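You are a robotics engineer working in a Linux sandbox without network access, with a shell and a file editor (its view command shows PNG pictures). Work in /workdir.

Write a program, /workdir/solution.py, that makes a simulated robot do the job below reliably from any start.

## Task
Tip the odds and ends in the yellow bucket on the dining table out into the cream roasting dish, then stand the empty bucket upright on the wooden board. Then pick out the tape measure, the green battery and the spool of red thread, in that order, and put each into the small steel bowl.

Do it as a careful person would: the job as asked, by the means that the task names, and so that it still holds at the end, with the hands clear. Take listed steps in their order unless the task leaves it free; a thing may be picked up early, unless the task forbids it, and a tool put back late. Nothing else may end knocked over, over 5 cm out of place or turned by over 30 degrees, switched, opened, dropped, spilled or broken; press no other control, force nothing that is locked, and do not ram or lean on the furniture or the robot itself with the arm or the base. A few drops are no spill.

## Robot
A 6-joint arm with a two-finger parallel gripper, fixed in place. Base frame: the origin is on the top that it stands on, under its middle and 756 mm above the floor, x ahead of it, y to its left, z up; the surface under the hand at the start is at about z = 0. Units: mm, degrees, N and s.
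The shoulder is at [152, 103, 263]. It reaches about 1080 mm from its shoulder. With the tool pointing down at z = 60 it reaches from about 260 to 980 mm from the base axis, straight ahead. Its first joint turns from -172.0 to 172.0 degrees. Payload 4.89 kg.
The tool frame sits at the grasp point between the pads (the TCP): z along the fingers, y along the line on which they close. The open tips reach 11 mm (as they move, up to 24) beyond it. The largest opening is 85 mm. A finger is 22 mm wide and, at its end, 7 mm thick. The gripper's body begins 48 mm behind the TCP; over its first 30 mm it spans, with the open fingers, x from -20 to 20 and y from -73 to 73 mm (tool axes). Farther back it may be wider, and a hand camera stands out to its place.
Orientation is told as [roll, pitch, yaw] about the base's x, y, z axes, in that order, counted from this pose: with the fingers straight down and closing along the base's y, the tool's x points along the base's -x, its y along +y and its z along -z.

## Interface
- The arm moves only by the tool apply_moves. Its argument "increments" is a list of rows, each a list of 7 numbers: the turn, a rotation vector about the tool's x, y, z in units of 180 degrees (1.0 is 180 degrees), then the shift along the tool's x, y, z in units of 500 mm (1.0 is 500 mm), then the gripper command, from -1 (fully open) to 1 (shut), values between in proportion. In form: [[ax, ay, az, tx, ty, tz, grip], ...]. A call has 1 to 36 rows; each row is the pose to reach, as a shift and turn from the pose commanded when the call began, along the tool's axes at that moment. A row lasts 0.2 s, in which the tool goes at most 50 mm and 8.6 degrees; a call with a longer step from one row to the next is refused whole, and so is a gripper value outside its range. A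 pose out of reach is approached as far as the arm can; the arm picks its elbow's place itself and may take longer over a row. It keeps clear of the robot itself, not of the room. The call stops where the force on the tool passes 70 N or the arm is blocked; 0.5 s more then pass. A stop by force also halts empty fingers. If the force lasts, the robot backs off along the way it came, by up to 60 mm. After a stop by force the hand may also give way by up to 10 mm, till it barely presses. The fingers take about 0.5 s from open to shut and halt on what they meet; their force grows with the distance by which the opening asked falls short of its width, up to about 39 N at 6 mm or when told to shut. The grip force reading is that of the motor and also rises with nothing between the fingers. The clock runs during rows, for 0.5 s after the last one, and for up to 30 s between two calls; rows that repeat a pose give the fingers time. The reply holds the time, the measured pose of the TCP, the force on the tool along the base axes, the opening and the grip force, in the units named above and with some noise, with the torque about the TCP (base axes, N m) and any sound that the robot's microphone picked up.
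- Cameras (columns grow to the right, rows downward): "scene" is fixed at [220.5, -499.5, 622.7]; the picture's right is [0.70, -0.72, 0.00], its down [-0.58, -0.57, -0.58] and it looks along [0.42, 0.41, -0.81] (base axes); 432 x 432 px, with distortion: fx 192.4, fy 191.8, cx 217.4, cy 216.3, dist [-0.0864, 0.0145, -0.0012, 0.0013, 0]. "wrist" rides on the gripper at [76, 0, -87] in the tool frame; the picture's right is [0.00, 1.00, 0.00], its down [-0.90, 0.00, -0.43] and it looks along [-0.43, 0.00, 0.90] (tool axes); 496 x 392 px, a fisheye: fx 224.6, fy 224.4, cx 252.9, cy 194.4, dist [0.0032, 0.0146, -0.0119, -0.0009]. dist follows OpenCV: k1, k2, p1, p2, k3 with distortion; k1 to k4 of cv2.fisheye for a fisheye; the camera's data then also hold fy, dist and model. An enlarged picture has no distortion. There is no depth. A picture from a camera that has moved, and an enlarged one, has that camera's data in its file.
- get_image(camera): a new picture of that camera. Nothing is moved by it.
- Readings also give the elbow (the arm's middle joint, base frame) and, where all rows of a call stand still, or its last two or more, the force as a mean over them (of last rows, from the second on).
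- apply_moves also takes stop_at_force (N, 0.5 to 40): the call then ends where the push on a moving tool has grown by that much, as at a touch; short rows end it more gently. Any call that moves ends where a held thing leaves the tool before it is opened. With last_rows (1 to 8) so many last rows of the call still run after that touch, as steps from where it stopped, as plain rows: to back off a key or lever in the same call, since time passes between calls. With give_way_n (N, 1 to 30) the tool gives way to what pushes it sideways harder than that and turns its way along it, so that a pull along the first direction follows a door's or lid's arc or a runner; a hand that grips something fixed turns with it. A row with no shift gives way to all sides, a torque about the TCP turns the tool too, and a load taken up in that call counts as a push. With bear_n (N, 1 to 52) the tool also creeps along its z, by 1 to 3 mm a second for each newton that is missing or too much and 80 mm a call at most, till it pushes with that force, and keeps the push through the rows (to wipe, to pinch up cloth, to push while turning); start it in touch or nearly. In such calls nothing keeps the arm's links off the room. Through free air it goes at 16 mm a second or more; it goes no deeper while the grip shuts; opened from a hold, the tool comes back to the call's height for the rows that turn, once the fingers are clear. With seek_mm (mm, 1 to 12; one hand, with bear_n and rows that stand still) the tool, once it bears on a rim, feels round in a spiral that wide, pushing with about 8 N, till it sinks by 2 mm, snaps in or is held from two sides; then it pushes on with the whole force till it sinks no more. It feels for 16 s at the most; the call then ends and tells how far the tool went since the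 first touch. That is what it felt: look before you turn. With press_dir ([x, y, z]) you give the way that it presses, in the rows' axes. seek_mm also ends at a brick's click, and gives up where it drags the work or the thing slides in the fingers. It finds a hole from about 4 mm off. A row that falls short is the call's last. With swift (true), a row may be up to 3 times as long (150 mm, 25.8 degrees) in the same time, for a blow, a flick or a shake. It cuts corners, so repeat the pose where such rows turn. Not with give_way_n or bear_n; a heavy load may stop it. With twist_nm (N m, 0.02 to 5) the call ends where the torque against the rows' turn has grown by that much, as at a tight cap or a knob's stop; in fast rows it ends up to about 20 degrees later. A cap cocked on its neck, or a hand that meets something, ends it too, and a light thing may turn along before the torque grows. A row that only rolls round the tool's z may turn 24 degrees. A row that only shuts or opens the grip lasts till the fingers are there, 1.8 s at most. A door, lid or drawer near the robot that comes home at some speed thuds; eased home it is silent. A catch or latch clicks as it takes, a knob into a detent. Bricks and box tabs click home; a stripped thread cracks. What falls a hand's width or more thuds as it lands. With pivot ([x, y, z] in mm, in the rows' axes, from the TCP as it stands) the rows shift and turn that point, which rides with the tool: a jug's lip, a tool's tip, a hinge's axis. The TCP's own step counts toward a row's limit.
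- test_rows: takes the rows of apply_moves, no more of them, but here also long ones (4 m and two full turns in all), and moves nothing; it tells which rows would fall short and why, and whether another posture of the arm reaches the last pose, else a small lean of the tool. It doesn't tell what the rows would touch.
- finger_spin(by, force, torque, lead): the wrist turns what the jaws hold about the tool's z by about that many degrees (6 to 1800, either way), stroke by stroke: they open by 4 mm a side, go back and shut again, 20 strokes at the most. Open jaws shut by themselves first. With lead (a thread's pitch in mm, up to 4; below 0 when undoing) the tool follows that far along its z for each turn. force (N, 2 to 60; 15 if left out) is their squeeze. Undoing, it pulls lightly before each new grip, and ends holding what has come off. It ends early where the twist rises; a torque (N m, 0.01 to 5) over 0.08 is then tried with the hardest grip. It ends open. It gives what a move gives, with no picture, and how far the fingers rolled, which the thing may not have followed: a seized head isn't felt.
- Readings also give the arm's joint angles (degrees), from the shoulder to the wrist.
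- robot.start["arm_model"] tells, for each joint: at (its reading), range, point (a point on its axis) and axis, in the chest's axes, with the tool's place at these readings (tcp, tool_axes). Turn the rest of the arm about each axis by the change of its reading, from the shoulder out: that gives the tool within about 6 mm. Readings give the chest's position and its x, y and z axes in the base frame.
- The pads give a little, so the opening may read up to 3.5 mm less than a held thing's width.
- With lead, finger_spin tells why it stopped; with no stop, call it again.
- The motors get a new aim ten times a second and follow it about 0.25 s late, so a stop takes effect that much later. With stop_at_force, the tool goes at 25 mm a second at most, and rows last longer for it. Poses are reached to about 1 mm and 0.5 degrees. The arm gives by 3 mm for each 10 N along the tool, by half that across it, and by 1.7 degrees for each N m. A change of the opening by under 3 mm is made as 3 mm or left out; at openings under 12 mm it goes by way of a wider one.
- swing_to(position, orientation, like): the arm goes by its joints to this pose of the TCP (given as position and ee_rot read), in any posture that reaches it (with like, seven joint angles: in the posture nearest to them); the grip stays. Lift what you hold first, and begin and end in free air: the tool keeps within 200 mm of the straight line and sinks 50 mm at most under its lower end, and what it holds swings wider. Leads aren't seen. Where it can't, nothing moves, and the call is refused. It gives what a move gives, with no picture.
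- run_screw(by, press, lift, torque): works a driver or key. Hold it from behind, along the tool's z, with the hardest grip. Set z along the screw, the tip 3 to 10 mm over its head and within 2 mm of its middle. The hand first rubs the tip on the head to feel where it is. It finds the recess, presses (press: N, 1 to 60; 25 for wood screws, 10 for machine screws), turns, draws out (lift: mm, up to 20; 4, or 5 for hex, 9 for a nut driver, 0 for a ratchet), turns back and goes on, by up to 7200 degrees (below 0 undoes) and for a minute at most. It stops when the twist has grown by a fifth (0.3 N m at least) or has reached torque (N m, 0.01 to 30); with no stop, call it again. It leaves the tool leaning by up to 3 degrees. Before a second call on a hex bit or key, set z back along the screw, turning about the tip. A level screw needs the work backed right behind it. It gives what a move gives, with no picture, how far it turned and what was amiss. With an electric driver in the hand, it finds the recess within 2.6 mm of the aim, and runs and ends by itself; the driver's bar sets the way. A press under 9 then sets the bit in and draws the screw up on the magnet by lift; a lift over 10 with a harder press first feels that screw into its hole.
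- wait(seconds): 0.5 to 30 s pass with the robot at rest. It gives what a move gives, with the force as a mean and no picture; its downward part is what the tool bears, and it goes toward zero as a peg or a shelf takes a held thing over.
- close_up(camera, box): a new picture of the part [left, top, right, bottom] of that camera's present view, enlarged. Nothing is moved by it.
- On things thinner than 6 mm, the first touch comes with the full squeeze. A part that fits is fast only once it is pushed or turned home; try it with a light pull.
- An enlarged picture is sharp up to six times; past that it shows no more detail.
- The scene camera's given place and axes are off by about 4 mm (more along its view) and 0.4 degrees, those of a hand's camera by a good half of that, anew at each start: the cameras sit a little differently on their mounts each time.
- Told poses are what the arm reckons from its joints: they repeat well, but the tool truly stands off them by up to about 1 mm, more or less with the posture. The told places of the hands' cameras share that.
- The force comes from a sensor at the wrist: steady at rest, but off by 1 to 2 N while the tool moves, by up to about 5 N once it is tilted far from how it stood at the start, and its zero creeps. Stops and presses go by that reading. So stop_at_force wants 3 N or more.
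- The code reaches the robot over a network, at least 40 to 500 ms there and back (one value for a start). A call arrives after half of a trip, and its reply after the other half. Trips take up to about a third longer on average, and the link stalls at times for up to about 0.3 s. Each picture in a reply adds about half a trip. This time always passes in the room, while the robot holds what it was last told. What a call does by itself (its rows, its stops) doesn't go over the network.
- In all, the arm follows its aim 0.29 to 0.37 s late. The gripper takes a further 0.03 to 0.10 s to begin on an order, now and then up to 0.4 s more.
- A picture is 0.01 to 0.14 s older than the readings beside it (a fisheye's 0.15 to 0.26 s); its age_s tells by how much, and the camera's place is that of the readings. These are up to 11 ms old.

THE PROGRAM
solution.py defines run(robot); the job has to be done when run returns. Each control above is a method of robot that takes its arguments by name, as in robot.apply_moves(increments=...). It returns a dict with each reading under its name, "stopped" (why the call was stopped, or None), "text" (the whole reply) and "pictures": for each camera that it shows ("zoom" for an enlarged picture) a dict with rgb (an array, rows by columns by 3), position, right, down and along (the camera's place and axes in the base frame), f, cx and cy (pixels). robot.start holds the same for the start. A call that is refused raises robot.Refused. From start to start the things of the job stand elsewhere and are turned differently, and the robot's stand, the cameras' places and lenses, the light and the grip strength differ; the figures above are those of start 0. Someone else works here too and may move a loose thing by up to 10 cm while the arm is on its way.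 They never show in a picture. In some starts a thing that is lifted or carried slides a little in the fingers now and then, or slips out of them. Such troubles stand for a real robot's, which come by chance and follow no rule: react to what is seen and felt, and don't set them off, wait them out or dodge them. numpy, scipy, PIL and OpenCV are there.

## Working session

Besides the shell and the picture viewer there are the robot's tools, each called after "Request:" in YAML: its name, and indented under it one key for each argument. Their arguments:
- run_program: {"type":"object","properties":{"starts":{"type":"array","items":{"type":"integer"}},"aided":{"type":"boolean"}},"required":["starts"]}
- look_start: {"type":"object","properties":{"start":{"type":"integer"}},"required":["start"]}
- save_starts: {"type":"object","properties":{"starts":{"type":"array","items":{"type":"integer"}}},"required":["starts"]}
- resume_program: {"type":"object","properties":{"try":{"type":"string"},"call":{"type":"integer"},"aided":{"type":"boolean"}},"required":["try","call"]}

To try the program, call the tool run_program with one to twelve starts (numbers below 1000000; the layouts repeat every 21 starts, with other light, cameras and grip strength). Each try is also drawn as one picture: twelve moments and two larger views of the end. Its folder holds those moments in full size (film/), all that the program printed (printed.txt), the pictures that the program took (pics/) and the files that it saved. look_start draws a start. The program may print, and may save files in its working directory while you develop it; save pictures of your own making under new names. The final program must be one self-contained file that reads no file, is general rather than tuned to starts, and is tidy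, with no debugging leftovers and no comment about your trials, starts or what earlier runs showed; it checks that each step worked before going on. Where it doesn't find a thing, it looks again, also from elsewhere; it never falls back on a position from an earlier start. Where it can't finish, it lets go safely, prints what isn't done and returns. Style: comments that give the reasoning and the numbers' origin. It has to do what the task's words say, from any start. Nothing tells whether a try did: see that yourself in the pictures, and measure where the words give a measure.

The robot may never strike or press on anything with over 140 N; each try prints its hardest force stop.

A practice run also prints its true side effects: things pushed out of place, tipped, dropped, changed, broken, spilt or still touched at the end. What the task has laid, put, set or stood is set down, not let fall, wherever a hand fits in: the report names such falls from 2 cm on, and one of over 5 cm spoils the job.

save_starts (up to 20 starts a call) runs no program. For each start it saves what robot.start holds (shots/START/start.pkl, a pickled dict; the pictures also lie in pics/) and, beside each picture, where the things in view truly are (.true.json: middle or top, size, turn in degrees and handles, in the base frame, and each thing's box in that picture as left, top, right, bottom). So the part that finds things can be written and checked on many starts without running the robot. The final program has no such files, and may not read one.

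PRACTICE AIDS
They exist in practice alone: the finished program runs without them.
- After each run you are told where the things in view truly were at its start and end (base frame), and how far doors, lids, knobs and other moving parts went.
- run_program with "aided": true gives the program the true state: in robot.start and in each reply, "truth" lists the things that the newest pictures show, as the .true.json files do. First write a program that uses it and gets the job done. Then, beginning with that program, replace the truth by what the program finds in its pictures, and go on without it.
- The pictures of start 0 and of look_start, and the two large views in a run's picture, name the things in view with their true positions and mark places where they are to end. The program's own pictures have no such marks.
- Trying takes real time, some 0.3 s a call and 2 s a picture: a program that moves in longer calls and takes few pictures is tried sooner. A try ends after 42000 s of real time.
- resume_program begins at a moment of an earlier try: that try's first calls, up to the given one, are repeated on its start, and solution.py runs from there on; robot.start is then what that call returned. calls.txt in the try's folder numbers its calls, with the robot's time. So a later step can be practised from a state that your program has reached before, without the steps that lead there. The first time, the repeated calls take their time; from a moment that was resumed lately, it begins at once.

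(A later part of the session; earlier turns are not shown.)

```bash
cd /workdir && cat dev/src/00_head.py dev/src/10_geometry.py dev/src/20_arm.py
```

```text
"""Tip the bucket out into the dish, stand it on the board, move three things into the bowl.

Units are mm, degrees and N, in the robot's base frame (table top at z = 0) unless a
comment says otherwise. The sizes of the things are their measured outer sizes; where
they stand is always taken from this run's pictures.
"""
import contextlib
import copy
from collections import namedtuple
from functools import lru_cache, partial

import cv2
import numpy as np
from scipy import ndimage, optimize, spatial
from scipy.spatial.transform import Rotation


class Unfinished(Exception):
    """A step failed and could not be put right."""


# ---------------------------------------------------------------- geometry

UP = np.array([0.0, 0.0, 1.0])
FINGERS_DOWN = np.diag([-1.0, 1.0, -1.0])       # the tool's axes where ee_rot reads zero


class Pose(namedtuple("Pose", "p R")):
    """A place p and a matrix R whose columns are the axes."""

    def apply(self, points):
        return np.asarray(points) @ self.R.T + self.p

    def local(self, points):
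        return (np.asarray(points) - self.p) @ self.R

    def then(self, other):
        """The pose that `other`, given in this frame, has in the outer one."""
        return Pose(self.apply(other.p), self.R @ other.R)

    def inverse(self):
        return Pose(-self.p @ self.R, self.R.T)

    def shifted(self, by):
        return Pose(self.p + by, self.R)

    @property
    def yaw(self):
        return np.degrees(np.arctan2(self.R[1, 0], self.R[0, 0]))


def turn(axis, angle):
    axis = np.asarray(axis, float)
    return Rotation.from_rotvec(axis / np.linalg.norm(axis) * np.radians(angle)).as_matrix()


def heading(angle):
    return np.array([np.cos(np.radians(angle)), np.sin(np.radians(angle)), 0.0])


def bearing(vector):
    return np.degrees(np.arctan2(vector[1], vector[0]))


def wrap(angle):
    return (angle + 180.0) % 360.0 - 180.0


def standing(x, y, yaw=0.0, z=0.0):
    return Pose(np.array([x, y, z], float), turn(UP, yaw))


def tilt_of(pose):
    return np.degrees(np.arccos(np.clip(pose.R[2, 2], -1, 1)))


def apart(a, b):
    """Level distance between two poses."""
    return float(np.hypot(*(a.p - b.p)[:2]))


def angle_between(a, b):
    return np.degrees(np.arccos(np.clip((np.trace(a.R.T @ b.R) - 1) / 2, -1, 1)))


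def blend(a, b, share):
    step = Rotation.from_matrix(a.R.T @ b.R).as_rotvec()
    return Pose(a.p + (b.p - a.p) * share, a.R @ Rotation.from_rotvec(step * share).as_matrix())


def line(a, b, count):
    return [blend(a, b, s) for s in np.linspace(0, 1, count)]


def stack(poses):
    return np.array([x.p for x in poses]), np.array([x.R for x in poses])


def ramp(values, zero, one):
    return np.clip((values - zero) / (one - zero), 0.0, 1.0)


def ring(radius, z, count=48):
    a = np.linspace(0, 2 * np.pi, count, endpoint=False)
    return np.c_[radius * np.cos(a), radius * np.sin(a), np.full(count, float(z))]


def rounded_box(half_x, half_y, corner, z, step=12.0):
    """Points round a level rectangle with rounded corners, anticlockwise."""
    knots = []
    for k, (sx, sy) in enumerate(((1, 1), (-1, 1), (-1, -1), (1, -1))):
        middle = np.array([sx * (half_x - corner), sy * (half_y - corner), z])
        knots += [middle + corner * heading(90 * k + a) for a in (0, 22.5, 45, 67.5, 90)]
    points = []
    for a, b in zip(knots, knots[1:] + knots[:1]):
        points += list(np.linspace(a, b, int(np.linalg.norm(b - a) / step) + 1, endpoint=False))
    return np.array(points)


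def box_distance(points, half_x, half_y, corner=0.0):
    """Signed level distance from a rounded rectangle about the origin (below 0 inside)."""
    d = np.abs(points[..., :2]) - [half_x - corner, half_y - corner]
    return np.linalg.norm(np.maximum(d, 0), axis=-1) + np.minimum(d.max(-1), 0) - corner


class Shape:
    """A convex body, given by points in its own frame."""

    def __init__(self, *points):
        hull = spatial.ConvexHull(np.vstack(points))
        self.corners = hull.points[hull.vertices]
        self.planes = np.unique(hull.equations.round(5), axis=0)
        self.triangles, self.normals = hull.points[hull.simplices], hull.equations[:, :3]
        # Each edge once, with the planes of its two faces.
        face, slot = np.nonzero(hull.neighbors > np.arange(len(hull.neighbors))[:, None])
        self.sides = hull.equations[np.c_[face, hull.neighbors[face, slot]]]
        self.edges = hull.points[hull.simplices[face[:, None], (slot[:, None] + [1, 2]) % 3]]
        self.radius = np.linalg.norm(self.corners, axis=1).max()

    def heights(self, pose, points):
        """The height of the body's top over these points, when it lies so; 0 beside it."""
        normals = self.planes[:, :3] @ pose.R.T
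        rise = np.copysign(np.maximum(np.abs(normals[:, 2]), 1e-6), normals[:, 2])
        z = pose.p[2] - ((points - pose.p)[..., :2] @ normals[:, :2].T + self.planes[:, 3]) / rise
        top, bottom = z[..., rise > 0].min(-1), z[..., rise < 0].max(-1)
        return np.where(top > bottom, top, 0.0)

    def skin(self, count):
        """Points spread evenly over the surface, and their normals scaled by the area of each."""
        a, b, c = self.triangles.transpose(1, 0, 2)
        ends = np.cumsum(np.linalg.norm(np.cross(b - a, c - a), axis=1)) / 2
        order = np.arange(count) + 0.5
        k = np.searchsorted(ends, order * ends[-1] / count)
        # Multiples of these two numbers (the R2 sequence) fill a square without clumps.
        u, v = np.sqrt(order[:, None] * 0.7548777 % 1), order[:, None] * 0.5698403 % 1
        return a[k] + u * ((b - a)[k] + v * (c - b)[k]), self.normals[k] * ends[-1] / count

    def outline(self, eye, count=72):
        """Points spread over the outline that is seen from `eye`, and the outward normals."""
        front = self.sides @ np.r_[eye, 1] > 0
        a, b = self.edges[front[:, 0] != front[:, 1]].transpose(1, 0, 2)
        normals = np.cross(a - eye, b - eye)
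        seen = np.linalg.norm(normals, axis=1)
        normals *= (np.sign(normals @ (eye - self.corners.mean(0))) / seen)[:, None]
        ends = np.cumsum(seen)
        places = (np.arange(count) + 0.5) * ends[-1] / count
        k = np.searchsorted(ends, places)
        return b[k] + (a - b)[k] * ((ends[k] - places) / seen[k])[:, None], normals[k]


# ---------------------------------------------------------------- the things

# Bucket: origin under its middle, +x towards the spout, the handle folded down at -x.
BUCKET_HEIGHT, BUCKET_RIM, BUCKET_FOOT = 265.0, 139.0, 103.0
HANDLE_GRIP = np.array([-146.0, 0.0, 238.0])    # a white bar, 90 long and 20 thick
BUCKET_SKIN = np.vstack([ring(BUCKET_FOOT, 0, 24), ring(111, 80, 24), ring(120, 160, 24),
                         ring(134, 235, 24), ring(BUCKET_RIM, BUCKET_HEIGHT, 24),
                         [[145, 0, BUCKET_HEIGHT], [0, 0, 0]],
                         HANDLE_GRIP + [[-10, -45, 0], [-10, 45, 0]]])
# Dish and board: origin under the middle, the long side along y.
DISH_HALF, DISH_CORNER, DISH_HEIGHT, DISH_FLOOR = (110.0, 160.0), 30.0, 60.0, 5.0
BOARD_HALF, BOARD_HEIGHT = (120.0, 150.0), 16.0
BOWL_RIM, BOWL_HEIGHT = 70.0, 61.0
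# Their insides: heights against the distance from the dish's outer edge, and the bowl's radius.
DISH_SECTION = (-12, -5, 0), (DISH_FLOOR, DISH_HEIGHT, DISH_HEIGHT)
BOWL_SECTION = (30, 54, 66, BOWL_RIM), (3, 23, BOWL_HEIGHT, BOWL_HEIGHT)

# What is looked for: its name, its colour map, its shape, and the half sizes, corner radius
# and height of its top.
Large = namedtuple("Large", "name colour shape half corner top")
BUCKET = Large("bucket", "yellow",
               Shape(ring(BUCKET_FOOT, 0), ring(BUCKET_RIM + 1, 258), ring(BUCKET_RIM, 265)),
               (BUCKET_RIM, BUCKET_RIM), BUCKET_RIM, BUCKET_HEIGHT)
DISH = Large("dish", "cream", Shape(rounded_box(*DISH_HALF, DISH_CORNER, DISH_HEIGHT - 1),
                                    rounded_box(104, 154, 24, DISH_HEIGHT - 4)),
             DISH_HALF, DISH_CORNER, DISH_HEIGHT)
BOARD = Large("board", "wood", Shape(rounded_box(*BOARD_HALF, 3, BOARD_HEIGHT - 1),
                                     rounded_box(118, 148, 3, BOARD_HEIGHT - 4)),
              BOARD_HALF, 3.0, BOARD_HEIGHT)
BOWL = Large("bowl", "steel", Shape(ring(BOWL_RIM, BOWL_HEIGHT - 1), ring(60, 58)),
             (BOWL_RIM, BOWL_RIM), BOWL_RIM, BOWL_HEIGHT)
LARGE_THINGS = (BUCKET, DISH, BOARD, BOWL)
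FRUIT_BOWL = Large("fruit bowl", "teal", Shape(ring(140, 61), ring(125, 50)), (140, 140), 140, 62)

# The small things, with the origin in the middle. The tape's z stands on its faces and its
# flat side is at -y; the battery's and the spool's z is their axis. `mark` is the colour that
# gives each away, `paint` holds a colour with the points and normals of the skin that has it,
# `flange` the height and radius of the discs that hide some of that skin. `rests` are the
# attitudes in which it can lie still, `perch` how high above the floor it may do so.
Small = namedtuple("Small", "name mark shape paint flange pinches rests perch")
# A place to grip: its middle, the line of closing, the width, by how many degrees the fingers
# may be off that line and still turn the thing square as they shut, and how far off its middle.
Pinch = namedtuple("Pinch", "middle axis width leeway slide")
ON_FACE, ON_SIDE = np.eye(3), turn([1, 0, 0], 90)


def cylinder(radius, length):
    return Shape(ring(radius, -length / 2, 24), ring(radius, length / 2, 24))


def painted(colour, shape, count, where, weight=1.0):
    points, normals = shape.skin(count)
    return colour, points[where(points)], weight * normals[where(points)]


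def tape_measure():
    square = [[side * x, y, 0] for side in (1, -1)
              for x, y in ((35, -8), (35, -28), (33.5, -31.5), (30, -33))]
    case, hub = np.vstack([ring(31.5, 0, 32) + [0, 2, 0], square]), np.array([0, 2, 0])
    shape = Shape(case + 13.5 * UP, case - 13.5 * UP, ring(27, 16, 8) + hub, ring(27, -16, 8) + hub)

    def radius(points):
        return np.linalg.norm((points - hub)[:, :2], axis=1)

    # Each face has a blue disc, 50 across. It counts double, as the dark case resembles shadows.
    paint = [painted("case", shape, 500, lambda x: radius(x) > 25),
             painted("blue", shape, 700, lambda x: radius(x) < 25, 2.0)]
    x, y, z = np.eye(3)
    return Small("tape measure", "blue", shape, paint, None,
                 [Pinch(0 * y, y, 66.5, 21, 8), Pinch(-12 * y, x, 70, 16, 8),
                  Pinch(0 * y, z, 32, 21, 13)],
                 [ON_FACE] + [ON_SIDE @ turn(z, a) for a in (0, 90, 180, 270)], 4.0)


def roller(name, colour, radius, length, sleeve, flange):
    """A round thing; `sleeve` gives the radius and length of its coloured part."""
    paint = painted(colour, cylinder(*sleeve), 300, lambda x: np.abs(x[:, 2]) < sleeve[1] / 2 - 0.1)
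    across = [Pinch(0 * UP, heading(a), 2 * radius, 21, 17) for a in range(0, 180, 10)]
    # End to end it would topple out of line long before its diagonal lay between the pads.
    endwise = Pinch(0 * UP, UP, length, 0.3 * np.degrees(np.arctan(2 * radius / length)), 8)
    # The spool is nearly as thick as it is long, so lying gets two tries, a quarter turn apart.
    return Small(name, colour, cylinder(radius, length), [paint], flange, across + [endwise],
                 [ON_FACE, ON_SIDE, turn(UP, 90) @ ON_SIDE], 55.0)


TAPE = tape_measure()
BATTERY = roller("battery", "green", 7, 49, (7, 48), None)
SPOOL = roller("spool", "red", 15, 40, (12.7, 32), (16, 15))
SMALL_THINGS = (TAPE, BATTERY, SPOOL)           # in the order that the task gives


# ---------------------------------------------------------------- the arm's shape

# Link lengths, read off robot.start["arm_model"]. The upper arm and forearm work in an
# upright plane through the first joint's axis; the offsets are sideways from that plane.
SHOULDER = np.array([60.0, 0.0, 263.0])
UPPER_ARM, FOREARM, WRIST_LINK, HAND_LENGTH = 425.0, 392.0, 100.0, 242.0
UPPER_ARM_OFFSET, FOREARM_OFFSET, WRIST_OFFSET = 138.0, 7.0, 134.0
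FULL_STRETCH = 806.0                            # of 817: the elbow stays bent by 19 degrees
# The joints' ranges less 3 degrees. The fifth is kept 20 degrees from 0 and 180, where the
# wrist is singular and the fourth joint would have to whip round.
JOINT_LOW = np.array([-167.0, -92.0, 18.0, -63.0, 20.0, -172.0])
JOINT_HIGH = np.array([167.0, 109.0, 158.0, 270.0, 160.0, 172.0])
CAMERA_PLACE = np.array([76.0, 0.0, -87.0])     # tool frame
CAMERA_PITCH = 25.56                            # its view leans this far towards the fingers
MAX_GAP = 85.2

# Spheres that cover the hand, as x, y, z, radius in the tool frame: body, camera, the box
# opposite the camera, and the fingers' links. The pads are left to the finer finger model.
HAND_SPHERES = np.array([[0, 0, -250, 44], [0, 0, -205, 44], [0, 0, -160, 44], [0, 0, -118, 44],
                         [77, 0, -100, 25], [52, 0, -118, 18], [-46, 0, -104, 25],
                         [0, 52, -86, 22], [0, -52, -86, 22], [0, 0, -75, 26]], float)
FINGER_SPHERES = np.array([[0, s * y, z, r] for s in (1, -1)
                           for y, z, r in ((58, -48, 20), (48, -18, 14), (46, 2, 12))], float)


def plane_axes(q1):
    out = np.c_[np.cos(q1), np.sin(q1), np.zeros_like(q1)]
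    return out, np.cross(UP, out)


def to_posture(p, R):
    """Tool poses as postures: first joint, reach and height of the forearm's end from the
    shoulder, slope of the wrist link, fifth and sixth joint (angles in radians)."""
    wrist = p - HAND_LENGTH * R[:, :, 2] - SHOULDER
    distance = np.maximum(np.hypot(wrist[:, 0], wrist[:, 1]), WRIST_OFFSET)
    q1 = np.arctan2(wrist[:, 1], wrist[:, 0]) - np.arcsin(WRIST_OFFSET / distance)
    out, side = plane_axes(q1)
    link = np.cross(R[:, :, 2], side)
    sine = np.maximum(np.linalg.norm(link, axis=1), 1e-9)
    link /= sine[:, None]
    end = wrist - WRIST_LINK * link
    return np.c_[q1, np.sum(end * out, 1), end[:, 2],
                 np.arctan2(-link[:, 2], np.sum(link * out, 1)),
                 np.arctan2(sine, np.sum(R[:, :, 2] * side, 1)),
                 np.arctan2(np.sum(R[:, :, 1] * link, 1), -np.sum(R[:, :, 0] * link, 1))]


def from_posture(posture):
    q1, reach, height, slope, q5, q6 = (posture[:, [k]] for k in range(6))
    out, side = plane_axes(q1[:, 0])
    link = np.cos(slope) * out - np.sin(slope) * UP
    z = np.cos(q5) * side + np.sin(q5) * np.cross(side, link)
    x = np.sin(q6) * np.cross(link, z) - np.cos(q6) * link
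    p = (SHOULDER + reach * out + height * UP + WRIST_OFFSET * side + WRIST_LINK * link
         + HAND_LENGTH * z)
    return p, np.stack([x, np.cross(z, x), z], axis=2)


def joints_of(posture):
    """Joint angles in degrees, elbow up."""
    q1, reach, height, slope, q5, q6 = posture.T
    cosine = (reach ** 2 + height ** 2 - UPPER_ARM ** 2 - FOREARM ** 2) / (2 * UPPER_ARM * FOREARM)
    q3 = np.arccos(np.clip(cosine, -1, 1))
    q2 = np.arctan2(reach, height) - np.arctan2(FOREARM * np.sin(q3),
                                                UPPER_ARM + FOREARM * np.cos(q3))
    return np.degrees(np.c_[q1, q2, q3, q2 + q3 - slope, q5, q6])


def joint_room(posture):
    """Degrees left to the nearest joint limit for each posture (below 0: out of range)."""
    q = joints_of(posture)
    return np.minimum(q - JOINT_LOW, JOINT_HIGH - q).min(1)


def arm_spheres(p, R, fingers=True):
    """Centres (poses x spheres x 3) and radii of spheres that cover the arm and the hand."""
    posture = to_posture(p, R)
    out, side = plane_axes(posture[:, 0])
    q2 = np.radians(joints_of(posture)[:, [1]])
    elbow = SHOULDER + UPPER_ARM * (np.sin(q2) * out + np.cos(q2) * UP)
    end = SHOULDER + posture[:, [1]] * out + posture[:, [2]] * UP
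    # From, to, count, radius at both ends; the radii are those of the housings and tubes.
    links = ((SHOULDER + UPPER_ARM_OFFSET * side, elbow + UPPER_ARM_OFFSET * side, 12, 53, 53),
             (elbow + 150 * side, elbow + 25 * side, 5, 57, 57),
             (elbow + FOREARM_OFFSET * side, end + FOREARM_OFFSET * side, 14, 42, 41),
             (end - 12 * side, end + WRIST_OFFSET * side, 5, 43, 43),
             (end + WRIST_OFFSET * side, p - HAND_LENGTH * R[:, :, 2], 4, 44, 44))
    centres = [np.linspace(a, b, n, axis=1) for a, b, n, _, _ in links]
    radii = [np.linspace(r0, r1, n) for _, _, n, r0, r1 in links]
    hand = np.vstack([HAND_SPHERES, FINGER_SPHERES]) if fingers else HAND_SPHERES
    centres.append(p[:, None] + hand[:, :3] @ R.transpose(0, 2, 1))
    return np.concatenate(centres, axis=1), np.concatenate(radii + [hand[:, 3]])


LINK_SPHERES = 40                               # so many of those spheres come before the hand


def can_take(p, R, spare=0.0):
    """For each tool pose, whether the joints reach it with `spare` degrees left and the hand
    keeps off the arm. Short of that the controller may swing the arm into another posture."""
    centres, radii = arm_spheres(p, R)
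    links, hand = slice(0, LINK_SPHERES - 9), slice(LINK_SPHERES + 1, None)
    gaps = (np.linalg.norm(centres[:, links, None] - centres[:, None, hand], axis=-1)
            - radii[links, None] - radii[hand])
    return (joint_room(to_posture(p, R)) > spare) & (gaps.min((1, 2)) > 4)


def tip_reach(gap):
    """How far the fingertips are beyond the TCP: they swing on 57.5 mm links, which gives
    the stated 11 mm when open and 24 mm when shut."""
    return np.sqrt(57.5 ** 2 - (gap / 2 - 5.7) ** 2) - 33.0


def finger_boxes(gap):
    """The fingers and the palm as boxes (low corner, high corner) in the tool frame."""
    tip, boxes = tip_reach(gap), [([-20, -38, -95], [20, 38, -50])]
    # Half width, thickness outwards from the pad's face, and from and to behind the tip.
    for width, thick, near, far in ((11, 7.5, 0, 7), (11, 13, 7, 40), (17, 17, 40, 47),
                                    (15, 31, 47, 66)):
        boxes.append(([-width, gap / 2, tip - far], [width, gap / 2 + thick, tip - near]))
        boxes.append(([-width, -gap / 2 - thick, tip - far], [width, -gap / 2, tip - near]))
    return np.array(boxes, float)


def box_skin(low, high, step):
    axes = [np.linspace(a, b, max(2, int(round((b - a) / step)) + 1)) for a, b in zip(low, high)]
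    grid = np.stack(np.meshgrid(*axes, indexing="ij"), -1).reshape(-1, 3)
    return grid[((grid == low) | (grid == high)).any(1)]


def hand_parts(gap):
    """Points of the convex parts of the hand that its own camera sees, in the tool frame."""
    boxes = finger_boxes(gap)
    parts = [box_skin(low - 1, high + 1, 15) for low, high in boxes]
    for knuckle, side in ((parts[-2], 1), (parts[-1], -1)):
        for low, high in (([-20, 6, -75], [20, 20, -65]), ([-15, 40, -95], [15, 66, -75])):
            parts.append(np.vstack([knuckle, box_skin(low, high, 15) * [1, side, 1]]))
    return parts


# ---------------------------------------------------------------- what stands in the way

Block = namedtuple("Block", "pose half_x half_y corner bottom top")


def post(x, y, radius, top, bottom=0.0):
    return Block(standing(x, y), radius, radius, radius, bottom, top)


# The robot's own base plate, pedestal and camera mast.
ROBOT_STAND = [Block(standing(22, -45), 136, 174, 0, 0, 110), post(60, 0, 78, 330),
               post(-76, -170, 35, 1200)]


class World:
    """Where the things are thought to be, and how far points are from them."""

    def __init__(self):
        self.bucket = self.dish = self.board = self.bowl = None
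        self.others = []                        # blocks round whatever else is on the table

    def blocks(self, skip=()):
        found = self.others if "stand" in skip else ROBOT_STAND + self.others
        if self.bucket is not None and "bucket" not in skip:
            x, y, z = self.bucket.p
            grip = self.bucket.then(Pose(np.array([-145.0, 0, 0]), np.eye(3)))
            found = found + [post(x, y, 120, z + 150), post(x, y, 143, z + BUCKET_HEIGHT, z + 150),
                             Block(grip, 14, 48, 10, z + 222, z + 252)]
        if self.dish is not None and "dish" not in skip:
            found = found + [Block(self.dish, *DISH_HALF, DISH_CORNER, 0, DISH_HEIGHT)]
        if self.board is not None and "board" not in skip:
            found = found + [Block(self.board, *BOARD_HALF, 0, 0, BOARD_HEIGHT)]
        if self.bowl is not None and "bowl" not in skip:
            found = found + [post(*self.bowl.p[:2], BOWL_RIM, BOWL_HEIGHT)]
        return found

    def in_dish(self, point):
        return box_distance(self.dish.local(point), *DISH_HALF) < 0

    def in_bowl(self, point):
        return np.hypot(*(point - self.bowl.p)[:2]) < BOWL_RIM - 8

    def on_board(self, point):
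        return box_distance(self.board.local(point), *BOARD_HALF) < 0

    def may_lie_at(self, point):
        """False within the bucket, the fruit bowl and the like, whose colours mislead."""
        return self.distance(point, ("table", "dish", "bowl", "board")) > 0

    def floor_at(self, point):
        """The height of the level floor under a point; in the bowl, where it is 70 across."""
        return (DISH_FLOOR * self.in_dish(point) + BOARD_HEIGHT * self.on_board(point)
                + 11.0 * self.in_bowl(point))

    def heights(self, points):
        """The height of whatever is uppermost at these points, with dish and bowl hollow."""
        tops = [block.top * (box_distance(block.pose.local(points), block.half_x, block.half_y,
                                          block.corner) < 0)
                for block in self.blocks(("dish", "bowl"))]
        tops.append(np.interp(box_distance(self.dish.local(points), *DISH_HALF, DISH_CORNER),
                              *DISH_SECTION, right=0))
        tops.append(np.interp(np.linalg.norm(self.bowl.local(points)[..., :2], axis=-1),
                              *BOWL_SECTION, right=0))
        return np.max(tops, axis=0)

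    def distance(self, points, skip=()):
        z = points[..., 2]
        best = np.full(z.shape, 1e3) if "table" in skip else z
        for block in self.blocks(skip):
            level = box_distance(block.pose.local(points), block.half_x, block.half_y, block.corner)
            upright = np.maximum(block.bottom - z, z - block.top)
            outside = np.hypot(np.maximum(level, 0), np.maximum(upright, 0))
            best = np.minimum(best, outside + np.minimum(np.maximum(level, upright), 0))
        return best

    def arm_room(self, p, R, skip=(), fingers=True):
        """For each tool pose, the least gap between the arm and the things."""
        centres, radii = arm_spheres(p, R, fingers)
        # The upper arm's lower end sits on the pedestal, so the stand doesn't count for it.
        gaps = np.c_[self.distance(centres[:, :6], skip + ("stand",)),
                     self.distance(centres[:, 6:], skip)]
        return (gaps - radii).min(1)

    def path_room(self, poses, skip=(), fingers=True):
        """The same along a path; far below 0 where the joints can't follow it."""
        p, R = stack(poses)
        room = np.where(can_take(p, R), self.arm_room(p, R, skip, fingers), -1e3)
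        jumps = np.abs(np.diff(to_posture(p, R)[:, [0, 3, 5]], axis=0)).max(1, initial=0) > np.pi / 2
        room[1:][jumps] = -1e3
        return room

    def bucket_room(self, buckets, hold, skip=()):
        """Least gap round a held bucket (to the things and to the arm's links) for each pose."""
        p, R = stack(buckets)
        room = self.distance(p[:, None] + hold.skin @ R.transpose(0, 2, 1), ("bucket",) + skip)
        centres, radii = arm_spheres(*stack([b.then(hold.grip) for b in buckets]))
        local = (centres[:, :LINK_SPHERES] - p[:, None]) @ R
        level = np.hypot(local[..., 0], local[..., 1]) - BUCKET_RIM - 6
        upright = np.maximum(-local[..., 2], local[..., 2] - BUCKET_HEIGHT)
        links = np.hypot(np.maximum(level, 0), np.maximum(upright, 0)) - radii[:LINK_SPHERES]
        return np.minimum(room.min(1), links.min(1))
```

```bash
cd /workdir && cat dev/src/80_job.py | head -520
```

```text
# ---------------------------------------------------------------- looking about

# Views of the table from 630 mm, as bearing from the first joint's axis, distance and pitch.
# The first group covers most of the arm's reach; the others are for what that leaves unfound.
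SURVEY = ([(a, 500, 0) for a in (-70, -40, -10, 20)],
          [(a, 850, 26) for a in (10, -15, -40, -65)],
          [(a, 480, 0) for a in (-100, -55, 5, 50, 80)])
TABLE_MIDDLE, TABLE_EXTENT = np.array([500.0, -100.0, 0.0]), 800


class Scout:
    """Keeps the world's picture of the table up to date, by moving the hand camera about."""

    def __init__(self, arm, world):
        self.arm, self.world = arm, world
        self.load = None                        # points of the small thing in hand, tool frame

    def go(self, goal):
        path = plan_transit(self.world, self.arm.pose, goal, self.load)
        if path is None:
            raise Stopped("there is no free way")
        self.arm.follow(path, 1.0 if self.load is None else 0.7)

    def aim(self, target, distance, wish=(0, 0, 0), earlier=()):
        """Takes the camera to a view of target; it stays where it is if there is none."""
        path = plan_look(self.world, self.arm.pose, np.array(target, float), distance, wish,
                         [picture.place for picture in earlier], self.load)
        if path:
            self.arm.follow(path, 1.0 if self.load is None else 0.7)

    def picture(self):
        picture = self.arm.picture()
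        if self.load is not None:
            picture.hide(picture.cover(picture.tool.apply(self.load)), picture.maps)
        return picture

    def sweep(self, views):
        """Pictures from these survey views, beginning at the nearer end."""
        poses = [camera_pose(SHOULDER * [1, 1, 0] + distance * heading(course), course, pitch, 630)
                 for course, distance, pitch in views]
        if apart(poses[-1], self.arm.pose) < apart(poses[0], self.arm.pose):
            poses.reverse()
        for pose in poses:
            self.go(pose)
            yield self.picture()

    def blank_out(self, pictures, sought):
        """Hides the things that could be taken for the sought one, or stand in front of it."""
        world = self.world
        for picture in pictures:
            if world.bucket is not None and sought is not BUCKET:
                picture.hide(picture.cover(world.bucket.apply(BUCKET_SKIN)), [sought.colour])
            for other in (DISH, BOARD) if sought is BOWL else ():
                pose = getattr(world, other.name)
                if pose is not None:
                    picture.hide(picture.cover(pose.apply(other.shape.corners)), [sought.colour])

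    def survey(self):
        """Finds the four large things and what else stands about, and trues the camera."""
        world, pictures = self.world, []
        self.arm.shift(UP * max(450 - self.arm.pose.p[2], 0), 1.0)
        for views in SURVEY:
            pictures += self.sweep(views)
            for thing in LARGE_THINGS:
                self.blank_out(pictures, thing)
                fit = find_large(pictures, thing, TABLE_MIDDLE, TABLE_EXTENT)
                setattr(world, thing.name, fit and fit.pose)
            missing = [thing.name for thing in LARGE_THINGS if getattr(world, thing.name) is None]
            if not missing:
                break
        else:
            raise Unfinished("can't find the " + " or the ".join(missing))
        # Candles are 260 high on a foot 84 across; the fruit stands up to 100 high in its bowl.
        for x, y in find_candles(pictures, TABLE_MIDDLE, TABLE_EXTENT):
            if min(np.hypot(x - p.p[0], y - p.p[1]) for p in (world.bucket, world.board)) > 160:
                world.others += [post(x, y, 24, 265), post(x, y, 48, 60)]
        fruit = find_large(pictures, FRUIT_BOWL, TABLE_MIDDLE, TABLE_EXTENT)
        if fruit:
            world.others.append(post(*fruit.pose.p[:2], 145, 100))
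        for swing in (-90, 90):
            self.aim(world.dish.p, 330, (0, 0, swing))
            pictures.append(self.picture())
        self.blank_out(pictures[-2:], DISH)
        self.arm.mount = mount_error(pictures, [(t, getattr(world, t.name)) for t in LARGE_THINGS])

    def sight(self, thing, picture):
        """Takes the thing's place from this picture. Gives how far it has moved, or None."""
        old = getattr(self.world, thing.name)
        self.blank_out([picture], thing)
        fit = find_large([picture], thing, old.p, 160, old.p[2], [old])
        if fit is None:
            return None
        setattr(self.world, thing.name, fit.pose)
        turned = abs(wrap(2 * (fit.pose.yaw - old.yaw))) / 2 if thing.half[0] != thing.half[1] else 0
        return apart(fit.pose, old) + np.radians(turned) * thing.half[1]

    def look_at(self, thing, distance):
        """A picture from over the thing, whose place is taken from it; farther off if need be."""
        failed = []
        for _ in range(5):
            target = getattr(self.world, thing.name).p + UP * thing.top / 2
            self.aim(target, distance * (1 + 0.4 * len(failed)), earlier=failed)
            picture = self.picture()
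            moved = self.sight(thing, picture)
            if moved is None:
                failed.append(picture)
            elif moved < 40:
                return picture
        raise Unfinished(f"can't find the {thing.name} again")

    def look_at_bucket(self):
        """Takes the bucket's pose, leaning or not, from two or three sides; gives the top view."""
        world, pictures = self.world, []
        outward = bearing(world.bucket.p - SHOULDER)
        for distance, wish in ((330, (0, 0, 0)), (400, (outward + 60, 36, 0)),
                               (400, (outward - 60, 36, 0)), (520, (outward, 24, 0))):
            self.aim(world.bucket.p + BUCKET_HEIGHT * UP, distance, wish, pictures)
            pictures.append(self.picture())
            fits = [find_large(pictures, BUCKET, world.bucket.p, 400, z) for z in (0, BOARD_HEIGHT)]
            level = [f for f in fits if f and f.match > 0.8
                     and world.floor_at(f.pose.p) == f.pose.p[2]
                     and world.distance(f.pose.apply(ring(BUCKET_FOOT - 5, 2)), ("bucket",)).min() > 0]
            if not level and len(pictures) > 2:
                # It may have come down on the edge of the board or the dish.
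                seeds = likely_places(pictures, BUCKET, world.bucket.p, 600, 20.0)
                level = [f for f in (fit_outline(pictures, BUCKET.colour, BUCKET.shape, seed, LEANING,
                                                 (60, 40, 25, 15, 8, 5)) for seed in seeds)
                         if f.match > 0.6 and tilt_of(f.pose) < 35]
            if level:
                world.bucket = turned_to_handle(pictures, max(level, key=lambda f: f.match).pose)
                return pictures[0]
        raise Unfinished("the bucket isn't to be found standing")

    def views_into(self, vessel):
        """Pictures of the dish or bowl from above, and then from two sides: from straight above,
        a standing spool shows no red and a tape measure on its edge no blue."""
        distance = 300 if vessel is DISH else 230
        views = [self.look_at(vessel, distance)]
        yield views[0]
        place = getattr(self.world, vessel.name).p
        for side in (-60, 90):
            self.aim(place, distance, (bearing(place - SHOULDER) + side, 36, 0), views)
            views.append(self.picture())
            yield views[-1]

    def spots_in(self, vessel, thing, picture):
        inside = self.world.in_dish if vessel is DISH else self.world.in_bowl
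        spots = marked_spots([picture], thing, getattr(self.world, vessel.name).p, 200)
        return [spot for spot in spots if inside(spot)]

    def likely_spots(self, thing, near):
        """Where the small thing seems to be: in dish or bowl, near that place, then anywhere."""
        world = self.world
        for vessel in sorted((DISH, BOWL), key=lambda v: np.linalg.norm(getattr(world, v.name).p - near)):
            for picture in self.views_into(vessel):
                yield from self.spots_in(vessel, thing, picture)[:2]
        # Off the table there are red rugs and blue glints; two views must agree on the height.
        pictures = []
        for course in (0, 120, 240):
            self.aim(near * [1, 1, 0], 420, (course, 24, 0), pictures)
            pictures.append(self.picture())
        for views in ((),) + SURVEY:
            pictures = list(self.sweep(views)) if views else pictures
            fit = find_small(pictures, thing, world, TABLE_MIDDLE, TABLE_EXTENT)
            if convincing(fit):
                yield fit.pose.p

    def locate(self, thing, near):
        """The small thing's pose, and those of the others next to it, from two enlarged views."""
        world = self.world
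        for spot in self.likely_spots(thing, near):
            # The camera stays on the side of the vessel's middle, where no wall is in its way.
            middle = world.dish.p if world.in_dish(spot) else world.bowl.p if world.in_bowl(spot) else SHOULDER
            pictures = []
            for side in (-60, 60):
                self.aim(spot, 240, (bearing(spot - middle) + side, 24, 0), pictures)
                pictures.append(self.arm.close_up(spot, 95))
            fits = find_all_small(pictures, world, spot, 110)
            fit = fits.pop(thing.name, None)
            if convincing(fit):
                return fit.pose, [(t, fits[t.name].pose) for t in SMALL_THINGS if t.name in fits]
        raise Unfinished(f"can't find the {thing.name}")

    def lies_there(self, thing, pose):
        """Whether a picture from here agrees that the small thing hasn't moved."""
        picture = self.picture()
        if self.world.in_dish(pose.p):
            mouth = self.world.dish.apply(rounded_box(105, 155, 25, DISH_HEIGHT))
            picture.hide(~picture.cover(mouth), picture.maps)
        if judge([picture], thing, pose).seen < 0.4:
            return True
        fit = judge([picture], thing, settle([picture], thing, pose, (0, 0, 6, 4, 4, 0)))
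        return convincing(fit) and apart(fit.pose, pose) < 6


# ---------------------------------------------------------------- the job

RIM_OPENING = 55.0                              # leaves 20 mm to each side of the bucket's lip


class Job:
    def __init__(self, robot):
        self.arm, self.world = Arm(robot), World()
        self.scout = Scout(self.arm, self.world)
        self.hold = None                        # on the bucket, while the hand has it
        self.new_holds = 0                      # how often it was put back for a better one
        self.tipped = False
        self.in_bowl = []                       # the things in it, with their poses in its frame

    def let_go(self):
        """Frees the hand: what it holds goes back the way it came and is set down first."""
        arm = self.arm
        if arm.holds_something and len(arm.trail) > 3:
            first = arm.trail[0]
            try:
                # It may hang lower than it did, so the way ends 40 mm up and the rest is felt.
                arm.follow([x.shifted(40 * UP * ramp(apart(x, first), 250, 150))
                            for x in arm.trail[::-1]], 0.6)
                arm.feel(first, 8 if self.hold else 4, 3.0)
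            except Stopped:
                if arm.holds_something:
                    arm.feel(arm.pose.shifted(-UP * (arm.pose.p[2] - 25)), 8)
        if self.hold:
            self.world.bucket = upright(self.held_bucket(), 0)
        if arm.opening == 0:
            arm.set_fingers(RIM_OPENING if self.hold else arm.gap + 8)
        self.hold = self.scout.load = None
        for way_out in (-100 * arm.pose.R[:, 2], 100 * UP):
            if self.world.path_room(line(arm.pose, arm.pose.shifted(way_out), 4))[-1] > 0:
                return arm.shift(way_out)

    # -- the bucket

    def bucket_is_full(self, picture):
        """The smallest thing covers 680 square mm; a glint may do so too, so the dish decides."""
        if not self.tipped:
            return True
        if bucket_contents(picture, self.world.bucket) < 200:
            return False
        views = list(self.scout.views_into(DISH))
        return not all(any(self.scout.spots_in(DISH, thing, view) for view in views)
                       for thing in SMALL_THINGS)

    def bucket_is_on_board(self):
        """Level, and with its foot over the board's edge by a finger's breadth at most."""
        foot = self.world.board.local(self.world.bucket.apply(ring(BUCKET_FOOT, 0)))
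        return tilt_of(self.world.bucket) < 4 and box_distance(foot, *BOARD_HALF).max() < 8

    def held_bucket(self):
        return self.arm.pose.then(self.hold.grip.inverse())

    def carry(self, buckets, pace):
        self.arm.follow(tool_poses(self.hold, buckets), pace)
        if not self.arm.holds_something:
            raise Stopped("the bucket has slipped out")

    def sight_past_bucket(self, thing):
        """How far the thing has moved, by a picture taken with the bucket in hand; or None."""
        picture = self.arm.picture()
        self.world.bucket = self.held_bucket()
        picture.hide(picture.cover(self.world.bucket.apply(self.hold.skin)), picture.maps)
        return self.scout.sight(thing, picture)

    def take_bucket(self, to_tip):
        arm, world = self.arm, self.world
        hold, path = plan_hold(world, arm.pose, to_tip)
        arm.opening = RIM_OPENING
        arm.follow(path)
        again = fit_outline([arm.picture()], BUCKET.colour, BUCKET.shape, world.bucket,
                            ROUND_ON_TABLE, (15, 8, 5))
        if again.match < 0.5 or apart(again.pose, world.bucket) > 10:
            raise Stopped("the bucket has been moved")
        goal = world.bucket.then(hold.grip)
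        # The rim ends 6 mm from the palm, so a touch in the last 15 mm is only that.
        if arm.feel(goal, 8) and np.linalg.norm(arm.pose.p - goal.p) > 15:
            raise Stopped("a finger has met the rim")
        arm.set_fingers(0)
        self.hold = hold
        self.carry(lifting_path(hold, world.bucket, SLANT * to_tip), 0.5)

    def tip_bucket(self):
        world, hold = self.world, self.hold
        for _ in range(4):
            approach = plan_approach(world, hold, self.held_bucket())
            if approach is None:
                break
            way, path = approach
            self.carry(path, 0.7)
            moved = self.sight_past_bucket(DISH)
            if moved is None:
                break
            # With the lip deep between them the fingers stand 14 mm apart; once it has slid down
            # to the pads, 7. The hold is then too short to be trusted, if a better one can be had.
            if self.arm.gap < 11 and self.new_holds < 2:
                self.new_holds += 1
                raise Stopped("the bucket has slid in the fingers")
            if moved < 15:
                # Slowly from 70 degrees on, so that the things slide out and aren't thrown.
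                for tilts, pace in ((np.linspace(SLANT, 70, 8), 0.7), (np.linspace(70, way.limit, 12), 0.25),
                                    (np.linspace(way.limit, SLANT, 20), 0.7)):
                    self.carry(tipping_path(world, hold, way.course, way.ahead, tilts), pace)
                    if tilts[-1] == way.limit:
                        self.tipped = True
                        self.arm.send([self.arm.pose] * 5)
                return
        raise Stopped("the bucket can't be got over the dish")

    def stand_bucket(self):
        arm, world, hold = self.arm, self.world, self.hold
        for _ in range(4):
            spot = world.board.apply(plan_bucket_spot(world))
            plan = plan_standing(world, hold, self.held_bucket(), spot)
            if plan is None:
                break
            self.carry(plan[0], 0.7)
            moved = self.sight_past_bucket(BOARD)
            if moved is None:
                break
            over = plan[1]
            path = plan_carry(world, hold, plan[0][-1], over)
            if moved < 6 and path:
                # The hand leans back by the sag. Beyond the bucket's weight of 4.5 N, it presses.
                level = rocked(hold.angle, hold.grip, SAG)
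                self.carry(path + [upright(over, BOARD_HEIGHT + 55).then(level)], 0.6)
                arm.feel(upright(over, BOARD_HEIGHT - 6).then(level).then(hold.grip), 7, 2.5)
                arm.set_fingers(RIM_OPENING)
                self.hold, world.bucket = None, upright(over, BOARD_HEIGHT)
                return arm.withdraw(100)
        raise Stopped("the bucket can't be got over the board")

    def see_to_bucket(self):
        """Tips it out and stands it on the board, as far as the pictures show that it needs to be."""
        troubled = False
        for _ in range(7):
            try:
                picture = self.scout.look_at_bucket()
                if troubled:
                    self.scout.look_at(DISH, 300)
                    self.scout.look_at(BOARD, 330)
                troubled, full = False, self.bucket_is_full(picture)
                if not full and self.bucket_is_on_board():
                    return
                self.take_bucket(full)
                if full:
                    self.tip_bucket()
                self.stand_bucket()
            except Stopped as trouble:
                print("Trying again:", trouble)
                troubled = True
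                self.let_go()
        raise Unfinished("the bucket won't be handled")

    # -- the small things

    def bowl_ground(self):
        bowl = self.world.bowl
        return Ground(self.world, bowl.p, [(t, bowl.then(pose)) for t, pose in self.in_bowl])

    def choose_grasp(self, thing, pose, others, least):
        """The grasp that is best for both taking the thing and setting it down, or None."""
        ground, bowl, options = Ground(self.world, pose.p, others), self.bowl_ground(), []
        for grasp in plan_grasps(self.world, ground, thing, pose, least):
            release = plan_release(self.world, bowl, thing, grasp)
            if release:
                options.append((grasp.cost + 0.6 * release[0], grasp))
        return min(options, key=lambda o: o[0])[1] if options else None

    def make_room(self, things):
        """Drags the first of these (things with their poses) that can be got at into the open."""
        arm, plans = self.arm, []
        for k, (thing, pose) in enumerate(things):
            ground = Ground(self.world, pose.p, things[:k] + things[k + 1:])
            plans.append(plan_drag(self.world, ground, thing, pose))
        if not any(plans):
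            raise Stopped(f"the {things[0][0].name} can't be got at")
        tool, stroke = next(filter(None, plans))
        arm.opening = 0
        self.scout.go(tool.shifted(UP * 70))
        if arm.feel(tool.shifted(-5 * UP), 4, 3.0):
            rows = line(arm.pose, arm.pose.shifted(stroke), 14)
            arm.send(rows + rows[-1:], bear_n=6, press_dir=(-UP @ arm.pose.R).tolist())
        arm.shift(UP * 70)

    def pick(self, thing, pose, grasp):
        arm = self.arm
        arm.opening = grasp.opening
        self.scout.go(grasp.tool.shifted(-HOVER * grasp.tool.R[:, 2]))
        if not self.scout.lies_there(thing, pose):
            raise Stopped(f"the {thing.name} has moved")
        # The tips end a mm or two over the floor, so a touch in the last 3 mm is only that.
        if arm.feel(grasp.tool, 5, 4.0) and np.linalg.norm(arm.pose.p - grasp.tool.p) > 3:
            raise Blocked("a finger has met something")
        arm.set_fingers(0)
        # The pads give by 3.5 mm, the spool's thread is 4.5 thinner than its flanges, and a
        # weak grip may leave the thing a little askew.
        if not grasp.width - 9 < arm.gap < 1.15 * grasp.width + 3:
            raise Blocked(f"the fingers haven't closed on the {thing.name}")
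        self.scout.load = grasp.held.apply(thing.shape.corners * 1.15)
        arm.shift(UP * (HOVER + 15), 0.5)

    def place(self, thing, grasp):
        arm, world, met_before = self.arm, self.world, False
        for _ in range(4):
            release = plan_release(world, self.bowl_ground(), thing, grasp)
            if release is None:
                break
            tool = release[1]
            self.scout.go(tool.shifted(UP * 80))
            if not arm.holds_something:
                raise Stopped(f"the {thing.name} has slipped out")
            planned = world.bowl
            moved = self.scout.sight(BOWL, self.scout.picture())
            if moved is None or moved > 8:
                self.scout.look_at(BOWL, 230)
                continue
            tool = tool.shifted(world.bowl.p - planned.p)
            arm.follow([tool.shifted(UP * 45)], 0.5)
            # It goes 3 mm past the plan at most: more would tip the light bowl.
            arm.feel(tool.shifted(-3 * UP), 4, 2.0)
            # An early touch may be the rim of a bowl that has just been moved. If it comes again
            # after a new look, it is a thing in the bowl, and this one may as well lie on that.
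            under_rim = arm.pose.apply(self.scout.load)[:, 2].min() < BOWL_HEIGHT - 5
            if arm.pose.p[2] < tool.p[2] + 15 or (met_before and under_rim):
                arm.set_fingers(max(arm.gap + 3, grasp.width) + 7)
                self.scout.load = None
                return arm.withdraw(HOVER)
            met_before = True
            arm.shift(UP * 50)
            self.scout.look_at(BOWL, 230)
        raise Stopped(f"the {thing.name} can't be got into the bowl")

    def transfer(self, thing):
        """Brings a small thing into the bowl, and returns once it has been seen there."""
        world, near, least = self.world, self.world.dish.p, 2
        for _ in range(8):
            try:
                pose, others = self.scout.locate(thing, near)
                if world.in_bowl(pose.p):
                    self.in_bowl.append((thing, world.bowl.inverse().then(pose)))
                    return
                # What lies on the flat tape measure would ride along on it.
                laden = thing is TAPE and any(0 < thing.shape.heights(pose, x.p) < x.p[2] for _, x in others)
                grasp = None if laden else self.choose_grasp(thing, pose, others, least)
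                if grasp is None:
                    # The thing itself, unless something on it is higher; else a neighbour.
                    things = [(thing, pose)] + sorted(others, key=lambda o: apart(o[1], pose))
                    self.make_room(sorted(things, key=lambda o: -o[1].p[2] * laden))
                    least = 2
                else:
                    self.pick(thing, pose, grasp)
                    self.place(thing, grasp)
                near = self.arm.pose.p
            except Stopped as trouble:
                print("Trying again:", trouble)
                least += 2 * isinstance(trouble, Blocked)
                self.let_go()
                near = self.arm.pose.p
        raise Unfinished(f"the {thing.name} won't go into the bowl")


def run(robot):
    job = Job(robot)
    steps = [("finding the things", job.scout.survey),
             ("tipping the bucket out and standing it on the board", job.see_to_bucket)]
    steps += [(f"putting the {thing.name} into the bowl", partial(job.transfer, thing))
              for thing in SMALL_THINGS]
    steps.append(("checking that the bucket still stands on the board", job.see_to_bucket))
    for k, (_, step) in enumerate(steps):
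        try:
            step()
        except (Unfinished, Stopped, robot.Refused) as trouble:
            print(f"Stopped, as {trouble}. Not done:", "; ".join(name for name, _ in steps[k:]))
            with contextlib.suppress(Stopped, robot.Refused):
                job.let_go()
            return
    print("Done.")
```

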